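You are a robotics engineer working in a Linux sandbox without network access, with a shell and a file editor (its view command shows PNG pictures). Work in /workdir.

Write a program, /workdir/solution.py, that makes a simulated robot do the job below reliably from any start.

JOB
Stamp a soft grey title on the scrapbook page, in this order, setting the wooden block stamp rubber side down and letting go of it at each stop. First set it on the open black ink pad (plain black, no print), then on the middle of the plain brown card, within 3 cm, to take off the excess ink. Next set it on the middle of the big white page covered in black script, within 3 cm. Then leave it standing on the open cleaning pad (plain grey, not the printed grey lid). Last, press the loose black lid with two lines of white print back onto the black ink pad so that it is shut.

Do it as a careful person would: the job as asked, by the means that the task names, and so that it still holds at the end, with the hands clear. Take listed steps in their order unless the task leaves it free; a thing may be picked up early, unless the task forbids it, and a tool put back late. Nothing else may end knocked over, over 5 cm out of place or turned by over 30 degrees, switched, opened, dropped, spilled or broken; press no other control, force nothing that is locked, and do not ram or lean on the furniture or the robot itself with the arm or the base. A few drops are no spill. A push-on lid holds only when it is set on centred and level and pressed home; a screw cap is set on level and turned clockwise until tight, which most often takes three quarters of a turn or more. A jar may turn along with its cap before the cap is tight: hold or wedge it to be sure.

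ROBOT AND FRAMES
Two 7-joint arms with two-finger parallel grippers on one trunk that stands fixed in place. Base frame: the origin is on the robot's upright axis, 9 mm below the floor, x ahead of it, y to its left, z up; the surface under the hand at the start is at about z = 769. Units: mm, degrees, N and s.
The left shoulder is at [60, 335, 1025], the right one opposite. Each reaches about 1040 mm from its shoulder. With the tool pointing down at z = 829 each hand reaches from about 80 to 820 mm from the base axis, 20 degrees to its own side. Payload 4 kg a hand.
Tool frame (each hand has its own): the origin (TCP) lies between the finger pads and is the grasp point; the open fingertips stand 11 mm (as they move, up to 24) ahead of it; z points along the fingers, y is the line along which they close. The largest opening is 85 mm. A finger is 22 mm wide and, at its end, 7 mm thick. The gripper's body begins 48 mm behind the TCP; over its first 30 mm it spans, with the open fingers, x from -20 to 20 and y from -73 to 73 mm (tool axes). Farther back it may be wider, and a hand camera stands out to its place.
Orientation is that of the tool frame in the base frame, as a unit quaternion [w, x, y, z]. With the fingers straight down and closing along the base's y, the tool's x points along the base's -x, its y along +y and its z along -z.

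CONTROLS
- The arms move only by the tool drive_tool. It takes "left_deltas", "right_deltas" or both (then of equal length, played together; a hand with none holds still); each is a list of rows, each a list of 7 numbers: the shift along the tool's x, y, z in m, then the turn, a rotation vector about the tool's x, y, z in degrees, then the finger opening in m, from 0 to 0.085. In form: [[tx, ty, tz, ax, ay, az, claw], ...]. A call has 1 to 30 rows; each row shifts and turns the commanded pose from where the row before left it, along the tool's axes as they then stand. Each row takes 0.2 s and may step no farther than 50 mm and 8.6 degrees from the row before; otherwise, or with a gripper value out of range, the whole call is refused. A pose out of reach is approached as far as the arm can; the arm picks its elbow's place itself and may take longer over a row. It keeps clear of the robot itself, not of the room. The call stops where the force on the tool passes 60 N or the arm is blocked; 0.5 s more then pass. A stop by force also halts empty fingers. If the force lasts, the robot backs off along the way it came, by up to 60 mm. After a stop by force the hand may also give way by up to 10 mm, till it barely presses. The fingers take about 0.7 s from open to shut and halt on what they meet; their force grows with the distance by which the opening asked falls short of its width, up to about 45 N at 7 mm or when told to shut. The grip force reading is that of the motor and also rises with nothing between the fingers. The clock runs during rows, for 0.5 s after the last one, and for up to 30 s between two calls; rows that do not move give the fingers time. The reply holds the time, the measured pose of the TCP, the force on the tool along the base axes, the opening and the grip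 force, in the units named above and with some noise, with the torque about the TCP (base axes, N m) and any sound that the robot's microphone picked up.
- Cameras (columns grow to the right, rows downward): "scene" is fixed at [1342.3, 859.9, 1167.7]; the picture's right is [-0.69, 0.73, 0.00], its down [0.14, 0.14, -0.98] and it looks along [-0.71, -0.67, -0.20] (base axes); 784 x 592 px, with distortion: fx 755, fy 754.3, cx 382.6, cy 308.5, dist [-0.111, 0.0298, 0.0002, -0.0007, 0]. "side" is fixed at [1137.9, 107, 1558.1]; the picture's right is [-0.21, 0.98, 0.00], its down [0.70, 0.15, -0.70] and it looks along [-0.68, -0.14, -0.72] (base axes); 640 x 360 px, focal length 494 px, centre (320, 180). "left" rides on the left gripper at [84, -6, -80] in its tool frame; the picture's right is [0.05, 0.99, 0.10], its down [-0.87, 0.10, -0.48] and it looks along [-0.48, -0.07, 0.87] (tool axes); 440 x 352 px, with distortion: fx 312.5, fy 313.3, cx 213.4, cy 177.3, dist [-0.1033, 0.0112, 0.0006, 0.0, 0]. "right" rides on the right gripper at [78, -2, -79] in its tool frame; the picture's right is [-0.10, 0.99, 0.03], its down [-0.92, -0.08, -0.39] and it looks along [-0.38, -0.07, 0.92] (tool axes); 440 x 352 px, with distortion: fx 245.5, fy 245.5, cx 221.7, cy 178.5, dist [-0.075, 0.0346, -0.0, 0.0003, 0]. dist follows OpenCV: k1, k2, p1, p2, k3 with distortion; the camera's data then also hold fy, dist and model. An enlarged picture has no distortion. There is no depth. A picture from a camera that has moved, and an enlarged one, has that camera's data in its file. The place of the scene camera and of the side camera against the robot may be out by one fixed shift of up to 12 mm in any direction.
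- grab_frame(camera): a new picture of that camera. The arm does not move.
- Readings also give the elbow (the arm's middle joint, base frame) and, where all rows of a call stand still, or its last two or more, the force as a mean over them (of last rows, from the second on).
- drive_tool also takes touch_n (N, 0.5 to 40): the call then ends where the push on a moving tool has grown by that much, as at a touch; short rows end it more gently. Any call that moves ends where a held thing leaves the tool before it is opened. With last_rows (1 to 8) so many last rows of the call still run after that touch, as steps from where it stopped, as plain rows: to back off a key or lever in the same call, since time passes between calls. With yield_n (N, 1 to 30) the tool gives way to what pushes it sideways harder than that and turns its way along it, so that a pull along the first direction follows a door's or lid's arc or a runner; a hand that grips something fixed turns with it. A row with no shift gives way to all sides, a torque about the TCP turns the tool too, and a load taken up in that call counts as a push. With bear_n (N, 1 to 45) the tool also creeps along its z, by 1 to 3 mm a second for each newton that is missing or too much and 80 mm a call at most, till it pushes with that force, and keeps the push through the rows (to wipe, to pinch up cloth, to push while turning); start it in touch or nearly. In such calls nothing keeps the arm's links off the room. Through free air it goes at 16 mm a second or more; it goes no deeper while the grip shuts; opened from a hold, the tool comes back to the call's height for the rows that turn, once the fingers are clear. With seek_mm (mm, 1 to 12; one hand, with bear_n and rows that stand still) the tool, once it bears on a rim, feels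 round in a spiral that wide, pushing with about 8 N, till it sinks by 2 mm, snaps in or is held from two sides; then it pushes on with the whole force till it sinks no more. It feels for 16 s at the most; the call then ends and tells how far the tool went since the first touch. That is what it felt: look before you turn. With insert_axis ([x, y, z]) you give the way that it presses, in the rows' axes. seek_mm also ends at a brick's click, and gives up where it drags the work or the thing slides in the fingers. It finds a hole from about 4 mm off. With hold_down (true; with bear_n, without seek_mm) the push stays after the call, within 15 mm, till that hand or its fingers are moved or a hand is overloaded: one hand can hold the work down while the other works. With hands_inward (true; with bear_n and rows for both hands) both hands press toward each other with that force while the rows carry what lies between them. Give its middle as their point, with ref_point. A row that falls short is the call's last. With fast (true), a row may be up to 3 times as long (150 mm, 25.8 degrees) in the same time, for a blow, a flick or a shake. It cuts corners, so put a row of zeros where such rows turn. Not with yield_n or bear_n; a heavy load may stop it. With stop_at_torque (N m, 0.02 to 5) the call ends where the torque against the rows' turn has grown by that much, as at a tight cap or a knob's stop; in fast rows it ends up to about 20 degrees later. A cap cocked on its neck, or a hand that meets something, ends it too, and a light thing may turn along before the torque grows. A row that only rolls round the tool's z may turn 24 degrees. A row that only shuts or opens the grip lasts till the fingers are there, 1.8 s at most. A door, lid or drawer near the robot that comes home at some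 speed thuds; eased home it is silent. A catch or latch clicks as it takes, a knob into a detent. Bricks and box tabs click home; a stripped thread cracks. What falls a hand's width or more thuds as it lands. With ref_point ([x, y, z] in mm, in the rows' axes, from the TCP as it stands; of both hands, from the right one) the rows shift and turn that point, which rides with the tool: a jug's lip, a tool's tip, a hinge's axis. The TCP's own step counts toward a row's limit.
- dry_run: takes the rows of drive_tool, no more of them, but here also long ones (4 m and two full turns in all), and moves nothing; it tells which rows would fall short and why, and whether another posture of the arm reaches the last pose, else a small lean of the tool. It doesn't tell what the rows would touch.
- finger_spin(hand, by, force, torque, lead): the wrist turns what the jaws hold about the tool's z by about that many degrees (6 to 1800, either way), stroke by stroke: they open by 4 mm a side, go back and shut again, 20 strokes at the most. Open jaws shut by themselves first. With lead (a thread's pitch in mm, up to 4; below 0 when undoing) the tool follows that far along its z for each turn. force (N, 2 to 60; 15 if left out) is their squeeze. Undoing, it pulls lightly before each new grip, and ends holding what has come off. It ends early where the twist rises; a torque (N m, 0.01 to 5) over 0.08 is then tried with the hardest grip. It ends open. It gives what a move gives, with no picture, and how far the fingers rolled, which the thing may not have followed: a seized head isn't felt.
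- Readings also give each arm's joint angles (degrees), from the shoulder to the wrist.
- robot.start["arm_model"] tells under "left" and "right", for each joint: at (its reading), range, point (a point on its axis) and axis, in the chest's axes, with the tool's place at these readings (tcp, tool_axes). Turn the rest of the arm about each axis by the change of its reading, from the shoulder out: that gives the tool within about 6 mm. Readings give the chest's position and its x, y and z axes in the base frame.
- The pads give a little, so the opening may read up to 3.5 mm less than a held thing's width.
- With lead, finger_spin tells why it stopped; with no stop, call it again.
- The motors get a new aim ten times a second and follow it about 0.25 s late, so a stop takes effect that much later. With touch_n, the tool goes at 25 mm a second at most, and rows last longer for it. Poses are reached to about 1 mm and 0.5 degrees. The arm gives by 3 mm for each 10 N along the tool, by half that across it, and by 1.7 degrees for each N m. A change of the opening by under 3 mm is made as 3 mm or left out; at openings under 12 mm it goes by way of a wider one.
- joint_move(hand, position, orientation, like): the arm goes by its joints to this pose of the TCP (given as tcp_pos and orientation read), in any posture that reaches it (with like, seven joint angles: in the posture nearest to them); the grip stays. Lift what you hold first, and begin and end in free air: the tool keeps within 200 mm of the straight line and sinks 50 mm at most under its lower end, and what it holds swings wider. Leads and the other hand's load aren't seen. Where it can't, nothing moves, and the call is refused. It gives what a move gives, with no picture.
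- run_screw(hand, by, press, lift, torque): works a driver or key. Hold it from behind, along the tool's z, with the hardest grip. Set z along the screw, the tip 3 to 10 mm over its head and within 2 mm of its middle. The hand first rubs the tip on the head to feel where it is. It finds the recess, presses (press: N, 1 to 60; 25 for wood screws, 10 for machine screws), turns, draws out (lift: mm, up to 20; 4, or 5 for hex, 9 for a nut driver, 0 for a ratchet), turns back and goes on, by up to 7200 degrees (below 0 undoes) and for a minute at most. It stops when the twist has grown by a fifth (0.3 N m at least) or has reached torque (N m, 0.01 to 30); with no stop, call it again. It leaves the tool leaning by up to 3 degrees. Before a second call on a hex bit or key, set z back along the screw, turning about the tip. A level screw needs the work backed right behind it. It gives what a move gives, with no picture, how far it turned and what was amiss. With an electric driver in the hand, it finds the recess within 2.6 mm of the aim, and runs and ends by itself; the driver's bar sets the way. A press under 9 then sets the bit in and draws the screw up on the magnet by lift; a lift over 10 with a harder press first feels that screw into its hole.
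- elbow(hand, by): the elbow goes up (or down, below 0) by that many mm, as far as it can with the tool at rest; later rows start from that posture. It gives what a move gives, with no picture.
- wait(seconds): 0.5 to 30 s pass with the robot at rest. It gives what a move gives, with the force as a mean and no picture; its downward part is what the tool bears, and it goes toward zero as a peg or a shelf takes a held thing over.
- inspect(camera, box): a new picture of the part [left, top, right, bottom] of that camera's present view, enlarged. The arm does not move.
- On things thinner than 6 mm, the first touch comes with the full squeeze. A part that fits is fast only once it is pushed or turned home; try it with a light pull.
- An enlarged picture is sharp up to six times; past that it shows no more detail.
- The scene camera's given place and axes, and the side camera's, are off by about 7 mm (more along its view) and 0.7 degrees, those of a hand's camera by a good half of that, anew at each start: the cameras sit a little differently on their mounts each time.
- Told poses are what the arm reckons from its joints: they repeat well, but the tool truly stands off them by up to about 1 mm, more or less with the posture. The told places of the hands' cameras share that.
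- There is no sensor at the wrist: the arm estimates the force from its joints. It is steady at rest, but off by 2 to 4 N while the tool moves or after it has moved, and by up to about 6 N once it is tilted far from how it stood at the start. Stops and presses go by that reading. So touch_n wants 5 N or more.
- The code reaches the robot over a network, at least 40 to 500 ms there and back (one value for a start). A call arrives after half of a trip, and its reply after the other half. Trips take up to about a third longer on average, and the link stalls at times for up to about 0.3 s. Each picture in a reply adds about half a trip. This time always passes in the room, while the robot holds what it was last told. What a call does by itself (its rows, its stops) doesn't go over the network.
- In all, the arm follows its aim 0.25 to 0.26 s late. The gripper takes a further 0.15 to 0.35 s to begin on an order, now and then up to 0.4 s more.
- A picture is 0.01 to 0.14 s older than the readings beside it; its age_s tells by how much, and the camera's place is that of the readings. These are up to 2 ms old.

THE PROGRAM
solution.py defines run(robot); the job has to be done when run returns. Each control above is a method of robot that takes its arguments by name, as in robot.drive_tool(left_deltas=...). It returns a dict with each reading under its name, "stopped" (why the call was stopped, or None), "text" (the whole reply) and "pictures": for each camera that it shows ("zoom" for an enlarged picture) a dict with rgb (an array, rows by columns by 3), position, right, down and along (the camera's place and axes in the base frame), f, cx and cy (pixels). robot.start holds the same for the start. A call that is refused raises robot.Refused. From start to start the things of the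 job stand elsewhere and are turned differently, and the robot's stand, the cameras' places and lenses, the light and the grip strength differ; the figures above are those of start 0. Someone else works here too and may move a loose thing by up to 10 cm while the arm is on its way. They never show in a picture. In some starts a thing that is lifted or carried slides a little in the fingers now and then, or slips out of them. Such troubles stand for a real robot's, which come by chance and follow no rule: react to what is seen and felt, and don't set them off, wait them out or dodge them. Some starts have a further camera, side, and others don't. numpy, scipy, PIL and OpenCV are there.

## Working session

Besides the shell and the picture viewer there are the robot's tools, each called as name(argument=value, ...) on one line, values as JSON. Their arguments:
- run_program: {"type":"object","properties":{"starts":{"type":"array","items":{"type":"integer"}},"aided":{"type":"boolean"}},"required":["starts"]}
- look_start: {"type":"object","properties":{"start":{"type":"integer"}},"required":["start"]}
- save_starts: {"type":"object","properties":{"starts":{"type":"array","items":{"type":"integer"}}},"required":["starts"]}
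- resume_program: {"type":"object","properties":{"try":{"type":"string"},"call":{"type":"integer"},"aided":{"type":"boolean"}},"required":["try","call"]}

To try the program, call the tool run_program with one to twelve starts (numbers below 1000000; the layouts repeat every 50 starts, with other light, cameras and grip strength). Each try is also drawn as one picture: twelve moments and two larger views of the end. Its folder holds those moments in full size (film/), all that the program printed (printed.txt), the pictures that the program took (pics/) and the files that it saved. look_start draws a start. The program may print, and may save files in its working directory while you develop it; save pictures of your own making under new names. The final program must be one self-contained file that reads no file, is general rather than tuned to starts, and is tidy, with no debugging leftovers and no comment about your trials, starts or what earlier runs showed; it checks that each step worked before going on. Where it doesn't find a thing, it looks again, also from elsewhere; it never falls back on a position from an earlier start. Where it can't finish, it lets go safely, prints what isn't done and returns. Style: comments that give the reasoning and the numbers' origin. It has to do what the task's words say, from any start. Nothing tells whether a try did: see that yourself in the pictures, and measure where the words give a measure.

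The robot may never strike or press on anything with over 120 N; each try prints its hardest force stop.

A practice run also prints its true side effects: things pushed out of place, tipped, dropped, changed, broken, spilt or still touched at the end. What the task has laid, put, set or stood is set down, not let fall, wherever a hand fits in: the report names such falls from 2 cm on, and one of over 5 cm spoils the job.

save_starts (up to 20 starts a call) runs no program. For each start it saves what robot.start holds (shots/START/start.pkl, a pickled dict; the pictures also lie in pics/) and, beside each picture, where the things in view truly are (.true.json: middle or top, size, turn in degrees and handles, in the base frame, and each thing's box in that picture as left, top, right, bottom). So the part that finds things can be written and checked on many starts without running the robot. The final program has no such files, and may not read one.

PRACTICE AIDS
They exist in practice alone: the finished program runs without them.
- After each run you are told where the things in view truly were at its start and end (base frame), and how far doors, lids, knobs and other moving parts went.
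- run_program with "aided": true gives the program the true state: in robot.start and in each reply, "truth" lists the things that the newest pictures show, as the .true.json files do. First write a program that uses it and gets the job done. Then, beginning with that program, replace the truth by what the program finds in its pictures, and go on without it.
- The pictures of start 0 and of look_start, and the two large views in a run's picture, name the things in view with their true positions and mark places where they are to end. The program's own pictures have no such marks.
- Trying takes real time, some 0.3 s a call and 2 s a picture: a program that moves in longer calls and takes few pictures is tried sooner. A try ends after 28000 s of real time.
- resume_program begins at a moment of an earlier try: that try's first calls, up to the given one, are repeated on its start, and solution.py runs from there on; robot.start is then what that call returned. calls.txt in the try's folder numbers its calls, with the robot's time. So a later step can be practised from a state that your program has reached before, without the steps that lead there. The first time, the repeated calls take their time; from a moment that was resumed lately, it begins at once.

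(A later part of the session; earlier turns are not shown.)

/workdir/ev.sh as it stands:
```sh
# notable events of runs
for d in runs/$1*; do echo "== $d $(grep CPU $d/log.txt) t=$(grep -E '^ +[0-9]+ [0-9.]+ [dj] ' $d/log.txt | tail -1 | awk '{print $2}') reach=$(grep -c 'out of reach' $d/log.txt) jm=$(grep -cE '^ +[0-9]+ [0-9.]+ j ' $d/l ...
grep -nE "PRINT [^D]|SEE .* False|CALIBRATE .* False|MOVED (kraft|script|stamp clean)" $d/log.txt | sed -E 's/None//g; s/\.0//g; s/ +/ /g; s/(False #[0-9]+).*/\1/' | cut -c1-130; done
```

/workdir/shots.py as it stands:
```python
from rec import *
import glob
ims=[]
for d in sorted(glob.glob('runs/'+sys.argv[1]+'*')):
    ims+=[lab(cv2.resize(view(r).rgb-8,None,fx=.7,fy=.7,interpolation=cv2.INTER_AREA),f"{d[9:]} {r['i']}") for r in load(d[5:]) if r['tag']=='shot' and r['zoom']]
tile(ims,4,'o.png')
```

run_program(starts=[10,17,23,24], aided=true)

```text
start 10: the program ran to its end; ended at 520 s after 268 calls; force stops 0; side effects: none; picture: runs/023_start10/film.png
truly, at the start (base frame, mm): road trip stamp middle [647.0, -75.0, 776.0], turned -89.0 degrees; black ink pad middle [609.0, 5.0, 769.0], turned 180.0 degrees; kraft card middle [569.0, -481.0, 763.0], its own corners [[517.0, -443.0, 763.0], [518.0, -520.0, 763.0], [620.0, -518.0, 763.0], [619.0, -442.0, 763.0]], 100% lying open; script scrapbook page middle [646.0, -265.0, 763.0], its own corners [[498.0, -108.0, 763.0], [489.0, -413.0, 763.0], [794.0, -422.0, 763.0], [803.0, -117.0, 763.0]], 100% lying open; stamp cleaning pad middle [785.0, -403.0, 769.0], turned -87.0 degrees; glue stick cap middle [623.0, 285.0, 842.0], turned -79.0 degrees; mint card middle [530.0, 141.0, 763.0], its own corners [[479.0, 178.0, 763.0], [480.0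, 102.0, 763.0], [582.0, 104.0, 763.0], [581.0, 180.0, 763.0]], 100% lying open; glue stick middle [623.0, 285.0, 803.0], turned -79.0 degrees; ink dauber middle [486.0, 308.0, 791.0], turned -92.0 degrees; paper burnisher middle [512.0, 1.0, 766.0], turned -53.0 degrees; pink dotted paper middle [694.0, 154.0, 764.0], its own corners [[613.0, 225.0, 764.0], [623.0, 73.0, 764.0], [775.0, 84.0, 764.0], [765.0, 236.0, 764.0]], 100% lying open; embossing crank middle [690.0, 357.0, 886.0], turned to 0.0 degrees (shut 0.0, open 1440.0); green sprig paper middle [700.0, 162.0, 763.0], its own corners [[626.0, 240.0, 763.0], [623.0, 87.0, 763.0], [775.0, 85.0, 763.0], [778.0, 237.0, 763.0]], 100% lying open; yellow check paper middle [707.0, 170.0, 763.0], its own corners [[639.0, 254.0, 763.0], [623.0, 102.0, 763.0], [774.0, 86.0, 763.0], [790.0, 238.0, 763.0]], 100% lying open; embossing folder's lid middle [590.0, 469.0, 801.0], turned to -0.0 degrees (shut 0.0, open 110.0); embossing folder middle [594.0, 469.0, 796.0], slid to 0.0 (shut 0.0, open 200.0)
truly, at the end (base frame, mm): road trip stamp middle [786.0, -402.0, 788.0], turned 113.0 degrees; black ink pad middle [612.0, 7.0, 769.0], turned -180.0 degrees; kraft card middle [569.0, -481.0, 763.0], its own corners [[518.0, -443.0, 763.0], [518.0, -519.0, 763.0], [620.0, -519.0, 763.0], [619.0, -442.0, 763.0]], 100% lying open; script scrapbook page middle [646.0, -265.0, 763.0], its own corners [[498.0, -108.0, 763.0], [489.0, -413.0, 763.0], [794.0, -422.0, 763.0], [803.0, -117.0, 763.0]], 100% lying open; stamp cleaning pad middle [785.0, -403.0, 769.0], turned -87.0 degrees; embossing folder's lid middle [590.0, 469.0, 801.0], turned to -0.0 degrees (shut 0.0, open 110.0); embossing folder middle [594.0, 469.0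, 796.0], slid to 0.0 (shut 0.0, open 200.0); narrow paper strip middle [510.0, -634.0, 776.0], its own corners [[462.0, -619.0, 775.0], [460.0, -627.0, 775.0], [558.0, -648.0, 776.0], [559.0, -640.0, 776.0]], 100% lying open; floral die cut middle [520.0, -637.0, 777.0], its own corners [[514.0, -615.0, 778.0], [507.0, -656.0, 777.0], [526.0, -659.0, 777.0], [533.0, -618.0, 778.0]], 100% lying open; yellow honeycomb tag middle [547.0, -629.0, 777.0], its own corners [[545.0, -612.0, 776.0], [537.0, -645.0, 777.0], [553.0, -647.0, 777.0], [554.0, -613.0, 776.0]], 100% lying open; black paper pennant middle [498.0, -649.0, 777.0], its own corners [[506.0, -638.0, 777.0], [489.0, -648.0, 777.0], [501.0, -657.0, 777.0], [506.0, -638.0, 777.0]], 100% lying open; sage flowered scrap middle [473.0, -645.0, 775.0], its own corners [[457.0, -627.0, 774.0], [454.0, -658.0, 774.0], [489.0, -662.0, 776.0], [493.0, -631.0, 776.0]], 100% lying open; orange paper strip middle [542.0, -657.0, 778.0], its own corners [[495.0, -646.0, 778.0], [494.0, -657.0, 778.0], [589.0, -667.0, 777.0], [590.0, -656.0, 777.0]], 100% lying open; cream paper strip middle [603.0, -627.0, 776.0], its own corners [[527.0, -613.0, 776.0], [526.0, -629.0, 776.0], [678.0, -641.0, 776.0], [679.0, -625.0, 776.0]], 100% lying open; embossing crank middle [690.0, 357.0, 886.0], turned to 0.0 degrees (shut 0.0, open 1440.0); white square card middle [526.0, -675.0, 776.0], its own corners [[493.0, -633.0, 776.0], [483.0, -708.0, 776.0], [558.0, -718.0, 776.0], [569.0, -643.0, 777.0]], 100% lying open
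truly, parts that move: embossing crank turns from 0 (shut) to 1440 (open) degrees: 0 at the start, 0 to 0 on the way, 0 at the end; embossing folder's lid turns from 0 (shut) to 110 (open) degrees: -0 at the start, -0 to -0 on the way, -0 at the end; embossing folder slides from 0 (shut) to 200 (open) mm: 0 at the start, 0 to 0 on the way, 0 at the end; paper pad's cover turns from 0 (shut) to 180 (open) degrees: -0 at the start, -0 to -0 on the way, -0 at the end

start 17: the program ran to its end; ended at 733 s after 380 calls; force stops 0; side effects: none; picture: runs/023_start17/film.png
truly, at the start (base frame, mm): road trip stamp middle [440.0, -38.0, 772.0], turned -153.0 degrees; black ink pad middle [563.0, 14.0, 765.0], turned 64.0 degrees; kraft card middle [464.0, -462.0, 759.0], its own corners [[411.0, -427.0, 759.0], [416.0, -503.0, 759.0], [517.0, -496.0, 759.0], [512.0, -420.0, 759.0]], 100% lying open; script scrapbook page middle [531.0, -242.0, 759.0], its own corners [[376.0, -92.0, 759.0], [381.0, -397.0, 759.0], [686.0, -392.0, 759.0], [681.0, -88.0, 759.0]], 100% lying open; stamp cleaning pad middle [909.0, -98.0, 765.0], turned -172.0 degrees; embossing crank middle [570.0, 353.0, 882.0], turned to 0.0 degrees (shut 0.0, open 1440.0); glue stick cap middle [422.0, 327.0, 839.0], turned -136.0 degrees; glue stick middle [422.0, 327.0, 800.0], turned -136.0 degrees; pink dotted paper middle [561.0, 178.0, 760.0], its own corners [[476.0, 245.0, 760.0], [494.0, 94.0, 760.0], [645.0, 111.0, 760.0], [628.0, 263.0, 760.0]], 100% lying open; green sprig paper middle [567.0, 187.0, 760.0], its own corners [[488.0, 261.0, 760.0], [493.0, 108.0, 760.0], [645.0, 112.0, 760.0], [641.0, 265.0, 760.0]], 100% lying open; yellow check paper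 middle [573.0, 195.0, 759.0], its own corners [[501.0, 275.0, 759.0], [492.0, 123.0, 759.0], [644.0, 114.0, 759.0], [653.0, 266.0, 759.0]], 100% lying open; mint card middle [398.0, 158.0, 759.0], its own corners [[345.0, 193.0, 759.0], [350.0, 117.0, 759.0], [451.0, 123.0, 759.0], [446.0, 199.0, 759.0]], 100% lying open; ink dauber middle [346.0, 322.0, 787.0], turned -89.0 degrees; paper burnisher middle [393.0, 54.0, 762.0], turned 33.0 degrees; embossing folder's lid middle [462.0, 456.0, 797.0], turned to -0.0 degrees (shut 0.0, open 110.0); blank gift tag middle [671.0, 326.0, 759.0], its own corners [[700.0, 348.0, 759.0], [631.0, 348.0, 759.0], [631.0, 303.0, 759.0], [700.0, 303.0, 759.0]], 100% lying open
truly, at the end (base frame, mm): road trip stamp middle [910.0, -98.0, 784.0], turned -160.0 degrees; black ink pad middle [564.0, 13.0, 765.0], turned 64.0 degrees; kraft card middle [464.0, -461.0, 759.0], its own corners [[411.0, -426.0, 759.0], [415.0, -502.0, 759.0], [517.0, -496.0, 759.0], [512.0, -420.0, 759.0]], 100% lying open; script scrapbook page middle [531.0, -242.0, 759.0], its own corners [[377.0, -92.0, 759.0], [381.0, -397.0, 759.0], [686.0, -392.0, 759.0], [681.0, -88.0, 759.0]], 100% lying open; stamp cleaning pad middle [909.0, -98.0, 765.0], turned -172.0 degrees; embossing crank middle [570.0, 353.0, 882.0], turned to 0.0 degrees (shut 0.0, open 1440.0); embossing folder's lid middle [462.0, 456.0, 797.0], turned to -0.0 degrees (shut 0.0, open 110.0); embossing folder middle [465.0, 457.0, 792.0], slid to 0.0 (shut 0.0, open 200.0); embossing machine middle [568.0, 459.0, 816.0], turned -89.0 degrees; coffee mug middle [621.0, -543.0, 806.0], turned -93.0 degrees; cream paper strip middle [505.0, -606.0, 772.0], its own corners [[429.0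, -595.0, 772.0], [428.0, -612.0, 772.0], [581.0, -617.0, 772.0], [581.0, -600.0, 772.0]], 100% lying open; yellow honeycomb tag middle [449.0, -611.0, 773.0], its own corners [[446.0, -594.0, 772.0], [439.0, -627.0, 774.0], [456.0, -629.0, 774.0], [456.0, -594.0, 772.0]], 100% lying open; gear lever photo middle [507.0, -656.0, 776.0], its own corners [[430.0, -605.0, 779.0], [430.0, -707.0, 774.0], [583.0, -707.0, 774.0], [583.0, -606.0, 779.0]], 100% lying open; floral die cut middle [422.0, -620.0, 774.0], its own corners [[416.0, -598.0, 774.0], [410.0, -639.0, 773.0], [429.0, -642.0, 774.0], [435.0, -600.0, 774.0]], 100% lying open; orange paper strip middle [445.0, -638.0, 774.0], its own corners [[398.0, -630.0, 775.0], [398.0, -641.0, 774.0], [492.0, -647.0, 773.0], [493.0, -636.0, 774.0]], 100% lying open; truck photo middle [504.0, -659.0, 776.0], its own corners [[428.0, -608.0, 778.0], [427.0, -709.0, 774.0], [579.0, -711.0, 774.0], [581.0, -610.0, 778.0]], 100% lying open
truly, parts that move: embossing crank turns from 0 (shut) to 1440 (open) degrees: 0 at the start, 0 to 0 on the way, 0 at the end; embossing folder's lid turns from 0 (shut) to 110 (open) degrees: -0 at the start, -0 to -0 on the way, -0 at the end; embossing folder slides from 0 (shut) to 200 (open) mm: 0 at the start, 0 to 0 on the way, 0 at the end; paper pad's cover turns from 0 (shut) to 180 (open) degrees: -0 at the start, -0 to -0 on the way, -0 at the end; punch lever turns from 0 (shut) to 12 (open) degrees: -0 at the start, -0 to -0 on the way, -0 at the end; album cover turns from 0 (shut) to 180 (open) degrees: -0 at the start, -0 to -0 on the way, -0 at the end
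Trouble with the stamp: the fingers missed the stamp. Looking again.
Trouble with the stamp: the brown card isn't where it was. Looking again.
Trouble with the stamp: the brown card isn't where it was. Looking again.

start 23: the program ran to its end; ended at 489 s after 297 calls; force stops 0; side effects: none; picture: runs/023_start23/film.png
truly, at the start (base frame, mm): road trip stamp middle [530.0, -27.0, 782.0], turned 29.0 degrees; black ink pad middle [712.0, 1.0, 775.0], turned -118.0 degrees; kraft card middle [573.0, -490.0, 769.0], its own corners [[520.0, -455.0, 769.0], [525.0, -531.0, 769.0], [626.0, -525.0, 769.0], [621.0, -449.0, 769.0]], 100% lying open; script scrapbook page middle [640.0, -271.0, 769.0], its own corners [[485.0, -121.0, 769.0], [490.0, -426.0, 769.0], [795.0, -420.0, 769.0], [790.0, -116.0, 769.0]], 100% lying open; stamp cleaning pad middle [811.0, -219.0, 775.0], turned 17.0 degrees; mint card middle [506.0, 129.0, 769.0], its own corners [[453.0, 164.0, 769.0], [458.0, 88.0, 769.0], [559.0, 95.0, 769.0], [555.0, 171.0, 769.0]], 100% lying open; paper burnisher middle [515.0, 35.0, 772.0], turned 11.0 degrees; glue stick cap middle [608.0, 287.0, 849.0], turned -78.0 degrees; ink dauber middle [455.0, 294.0, 797.0], turned -89.0 degrees; glue stick middle [608.0, 287.0, 809.0], turned -78.0 degrees; pink dotted paper middle [669.0, 150.0, 770.0], its own corners [[585.0, 217.0, 770.0], [602.0, 66.0, 770.0], [754.0, 83.0, 770.0], [736.0, 235.0, 770.0]], 100% lying open; green sprig paper middle [675.0, 158.0, 770.0], its own corners [[597.0, 232.0, 770.0], [601.0, 80.0, 770.0], [753.0, 84.0, 770.0], [749.0, 237.0, 770.0]], 100% lying open; yellow check paper middle [681.0, 166.0, 769.0], its own corners [[609.0, 247.0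, 769.0], [600.0, 95.0, 769.0], [753.0, 86.0, 769.0], [762.0, 238.0, 769.0]], 100% lying open; embossing crank middle [717.0, 345.0, 892.0], turned to 0.0 degrees (shut 0.0, open 1440.0); journaling pen middle [854.0, -346.0, 773.0], turned -103.0 degrees; long white offcut middle [395.0, -588.0, 767.0], its own corners [[385.0, -509.0, 767.0], [396.0, -667.0, 767.0], [405.0, -666.0, 767.0], [394.0, -509.0, 767.0]], 100% lying open
truly, at the end (base frame, mm): road trip stamp middle [811.0, -219.0, 794.0], turned 17.0 degrees; black ink pad middle [714.0, 1.0, 775.0], turned -118.0 degrees; kraft card middle [573.0, -490.0, 769.0], its own corners [[520.0, -455.0, 769.0], [525.0, -531.0, 769.0], [626.0, -524.0, 769.0], [621.0, -448.0, 769.0]], 100% lying open; script scrapbook page middle [640.0, -270.0, 769.0], its own corners [[485.0, -120.0, 769.0], [490.0, -425.0, 769.0], [795.0, -420.0, 769.0], [790.0, -116.0, 769.0]], 100% lying open; stamp cleaning pad middle [810.0, -220.0, 775.0], turned 17.0 degrees; embossing folder's lid middle [613.0, 453.0, 807.0], turned to -0.0 degrees (shut 0.0, open 110.0); embossing folder middle [616.0, 453.0, 802.0], slid to 0.0 (shut 0.0, open 200.0); narrow paper strip middle [521.0, -645.0, 783.0], its own corners [[473.0, -633.0, 782.0], [471.0, -641.0, 782.0], [570.0, -658.0, 783.0], [571.0, -649.0, 783.0]], 100% lying open; floral die cut middle [531.0, -648.0, 784.0], its own corners [[524.0, -626.0, 784.0], [520.0, -668.0, 784.0], [539.0, -670.0, 784.0], [543.0, -628.0, 784.0]], 100% lying open; yellow honeycomb tag middle [557.0, -638.0, 783.0], its own corners [[555.0, -621.0, 783.0], [545.0, -653.0, 784.0], [562.0, -656.0, 784.0], [564.0, -622.0, 783.0]], 100% lying open; sage flowered scrap middle [486.0, -658.0, 781.0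], its own corners [[469.0, -641.0, 781.0], [466.0, -672.0, 781.0], [502.0, -675.0, 782.0], [505.0, -643.0, 782.0]], 100% lying open; orange paper strip middle [555.0, -667.0, 784.0], its own corners [[508.0, -659.0, 785.0], [507.0, -670.0, 785.0], [602.0, -675.0, 784.0], [603.0, -664.0, 784.0]], 100% lying open; cream paper strip middle [613.0, -634.0, 782.0], its own corners [[537.0, -623.0, 782.0], [537.0, -640.0, 782.0], [689.0, -645.0, 783.0], [689.0, -629.0, 783.0]], 100% lying open; long white offcut middle [395.0, -588.0, 767.0], its own corners [[385.0, -509.0, 767.0], [396.0, -667.0, 767.0], [405.0, -666.0, 767.0], [394.0, -509.0, 767.0]], 100% lying open; white square card middle [539.0, -686.0, 783.0], its own corners [[505.0, -645.0, 783.0], [498.0, -721.0, 782.0], [574.0, -728.0, 783.0], [581.0, -652.0, 783.0]], 100% lying open; kraft paper strip middle [499.0, -697.0, 784.0], its own corners [[495.0, -659.0, 784.0], [491.0, -734.0, 784.0], [503.0, -735.0, 784.0], [507.0, -660.0, 784.0]], 100% lying open
truly, parts that move: embossing crank turns from 0 (shut) to 1440 (open) degrees: 0 at the start, 0 to 0 on the way, 0 at the end; embossing folder's lid turns from 0 (shut) to 110 (open) degrees: -0 at the start, -0 to -0 on the way, -0 at the end; embossing folder slides from 0 (shut) to 200 (open) mm: 0 at the start, 0 to 0 on the way, 0 at the end; paper pad's cover turns from 0 (shut) to 180 (open) degrees: -0 at the start, -0 to -0 on the way, -0 at the end
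Trouble with the stamp: it slipped out of the fingers. Looking again.

start 24: the program ran to its end; ended at 500 s after 268 calls; force stops 0; side effects: none; picture: runs/023_start24/film.png
truly, at the start (base frame, mm): road trip stamp middle [595.0, 26.0, 782.0], turned -101.0 degrees; black ink pad middle [588.0, -62.0, 775.0], turned 89.0 degrees; kraft card middle [513.0, -481.0, 770.0], its own corners [[461.0, -444.0, 770.0], [463.0, -521.0, 770.0], [565.0, -518.0, 770.0], [562.0, -442.0, 770.0]], 100% lying open; script scrapbook page middle [587.0, -264.0, 770.0], its own corners [[438.0, -109.0, 770.0], [432.0, -414.0, 770.0], [737.0, -420.0, 770.0], [743.0, -115.0, 770.0]], 100% lying open; stamp cleaning pad middle [887.0, 2.0, 775.0], turned -150.0 degrees; glue stick cap middle [477.0, 324.0, 849.0], turned -65.0 degrees; embossing crank middle [663.0, 345.0, 892.0], turned to 0.0 degrees (shut 0.0, open 1440.0); glue stick middle [477.0, 324.0, 810.0], turned -65.0 degrees; ink dauber middle [422.0, 306.0, 797.0], turned -91.0 degrees; mint card middle [468.0, 140.0, 770.0], its own corners [[416.0, 177.0, 770.0], [418.0, 101.0, 770.0], [520.0, 104.0, 770.0], [517.0, 180.0, 770.0]], 100% lying open; pink dotted paper middle [631.0, 155.0, 770.0], its own corners [[549.0, 225.0, 770.0], [561.0, 73.0, 770.0], [713.0, 85.0, 770.0], [701.0, 237.0, 770.0]], 100% lying open; green sprig paper middle [637.0, 163.0, 770.0], its own corners [[562.0, 240.0, 770.0], [561.0, 87.0, 770.0], [713.0, 86.0, 770.0], [714.0, 239.0, 770.0]], 100% lying open; yellow check paper middle [643.0, 171.0, 770.0], its own corners [[575.0, 254.0, 770.0], [560.0, 102.0, 770.0], [712.0, 88.0, 770.0], [726.0, 240.0, 770.0]], 100% lying open; paper burnisher middle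 [458.0, 14.0, 772.0], turned -6.0 degrees; embossing folder's lid middle [559.0, 453.0, 807.0], turned to -0.0 degrees (shut 0.0, open 110.0); embossing folder middle [562.0, 453.0, 802.0], slid to 0.0 (shut 0.0, open 200.0)
truly, at the end (base frame, mm): road trip stamp middle [888.0, 3.0, 794.0], turned -149.0 degrees; black ink pad middle [588.0, -58.0, 775.0], turned 89.0 degrees; kraft card middle [512.0, -480.0, 770.0], its own corners [[460.0, -444.0, 770.0], [463.0, -521.0, 770.0], [565.0, -516.0, 770.0], [562.0, -440.0, 770.0]], 100% lying open; script scrapbook page middle [587.0, -264.0, 770.0], its own corners [[438.0, -109.0, 770.0], [432.0, -414.0, 770.0], [737.0, -419.0, 770.0], [742.0, -115.0, 770.0]], 100% lying open; stamp cleaning pad middle [888.0, 2.0, 775.0], turned -150.0 degrees; embossing folder's lid middle [559.0, 453.0, 807.0], turned to -0.0 degrees (shut 0.0, open 110.0); embossing folder middle [562.0, 453.0, 802.0], slid to 0.0 (shut 0.0, open 200.0); yellow honeycomb tag middle [493.0, -630.0, 782.0], its own corners [[491.0, -612.0, 782.0], [483.0, -646.0, 783.0], [499.0, -648.0, 783.0], [500.0, -614.0, 782.0]], 100% lying open; floral die cut middle [466.0, -638.0, 783.0], its own corners [[460.0, -616.0, 783.0], [453.0, -657.0, 783.0], [472.0, -660.0, 783.0], [478.0, -619.0, 783.0]], 100% lying open; cream paper strip middle [548.0, -627.0, 782.0], its own corners [[473.0, -614.0, 782.0], [472.0, -630.0, 782.0], [624.0, -640.0, 782.0], [625.0, -624.0, 782.0]], 100% lying open; narrow paper strip middle [455.0, -635.0, 781.0], its own corners [[407.0, -621.0, 780.0], [406.0, -629.0, 780.0], [504.0, -649.0, 782.0], [505.0, -641.0, 782.0]], 100% lying open; orange paper strip middle [488.0, -657.0, 783.0], its own corners [[441.0, -648.0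, 784.0], [440.0, -659.0, 784.0], [535.0, -667.0, 783.0], [536.0, -656.0, 783.0]], 100% lying open; glue stick cap middle [477.0, 324.0, 849.0], turned -65.0 degrees; embossing crank middle [663.0, 345.0, 892.0], turned to 0.0 degrees (shut 0.0, open 1440.0); sage flowered scrap middle [419.0, -646.0, 780.0], its own corners [[403.0, -628.0, 779.0], [400.0, -660.0, 780.0], [435.0, -664.0, 781.0], [439.0, -632.0, 781.0]], 100% lying open; gear lever photo middle [549.0, -677.0, 786.0], its own corners [[474.0, -624.0, 788.0], [471.0, -725.0, 784.0], [623.0, -730.0, 784.0], [627.0, -629.0, 788.0]], 100% lying open
truly, parts that move: embossing crank turns from 0 (shut) to 1440 (open) degrees: 0 at the start, 0 to 0 on the way, 0 at the end; embossing folder's lid turns from 0 (shut) to 110 (open) degrees: -0 at the start, -0 to -0 on the way, -0 at the end; embossing folder slides from 0 (shut) to 200 (open) mm: 0 at the start, 0 to 0 on the way, 0 at the end; paper pad's cover turns from 0 (shut) to 180 (open) degrees: -0 at the start, -0 to -0 on the way, -0 at the end; album cover turns from 0 (shut) to 180 (open) degrees: -0 at the start, -0 to -0 on the way, -0 at the end
```

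```bash
cd /workdir && sh ev.sh 023; for d in runs/023*; do echo $(grep TRY_STAMP $d/log.txt | cut -c11-); done; python3 shots.py 023
```

```text
== runs/023_start10 CPU 29 pics 104 t=520.3 reach=0 jm=0 gaps inf 1.65 0.39  snap=1
339:PRINT lid-pad [0. 0. 5.] 0 0
== runs/023_start17 CPU 39 pics 144 t=732.9 reach=0 jm=0 gaps inf 1.60 0.68  snap=1
76:PRINT Trouble with the stamp: the fingers missed the stamp. Looking again.
157:SEE brown card False #54
161:SEE brown card False #55
165:SEE brown card False #56
169:SEE brown card False #57
178:SEE brown card False #60
182:SEE brown card False #61
186:SEE brown card False #62
190:SEE brown card False #63
200:PRINT Trouble with the stamp: the brown card isn't where it was. Looking again.
232:SEE brown card False #70
236:SEE brown card False #71
240:SEE brown card False #72
244:SEE brown card False #73
253:SEE brown card False #76
257:SEE brown card False #77
261:SEE brown card False #78
265:SEE brown card False #79
275:PRINT Trouble with the stamp: the brown card isn't where it was. Looking again.
390:SEE brown card False #106
393:SEE brown card False #107
526:PRINT lid-pad [0. 0. 6.] 0 0
== runs/023_start23 CPU 32 pics 113 t=488.6 reach=0 jm=0 gaps inf 1.43 0.28  snap=1
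178:PRINT Trouble with the stamp: it slipped out of the fingers. Looking again.
376:PRINT lid-pad [0. 0. 5.] 0 0
== runs/023_start24 CPU 29 pics 105 t=499.8 reach=0 jm=0 gaps inf 1.90 0.55  snap=1
340:PRINT lid-pad [0. 0. 6.] 0 0
ink pad [0, 0, 18] brown card [-1, 2, 13] page [2, 1, 13] cleaning pad [1, 1, 19]
ink pad [1, 0, 19] brown card [0, 0, 14] page [2, 0, 14] cleaning pad [1, 0, 19]
ink pad [1, -1, 19] brown card [0, 0, 13] page [3, 1, 13] cleaning pad [1, 1, 19]
ink pad [0, 1, 19] brown card [0, 0, 13] page [2, 1, 13] cleaning pad [0, 1, 19]
```

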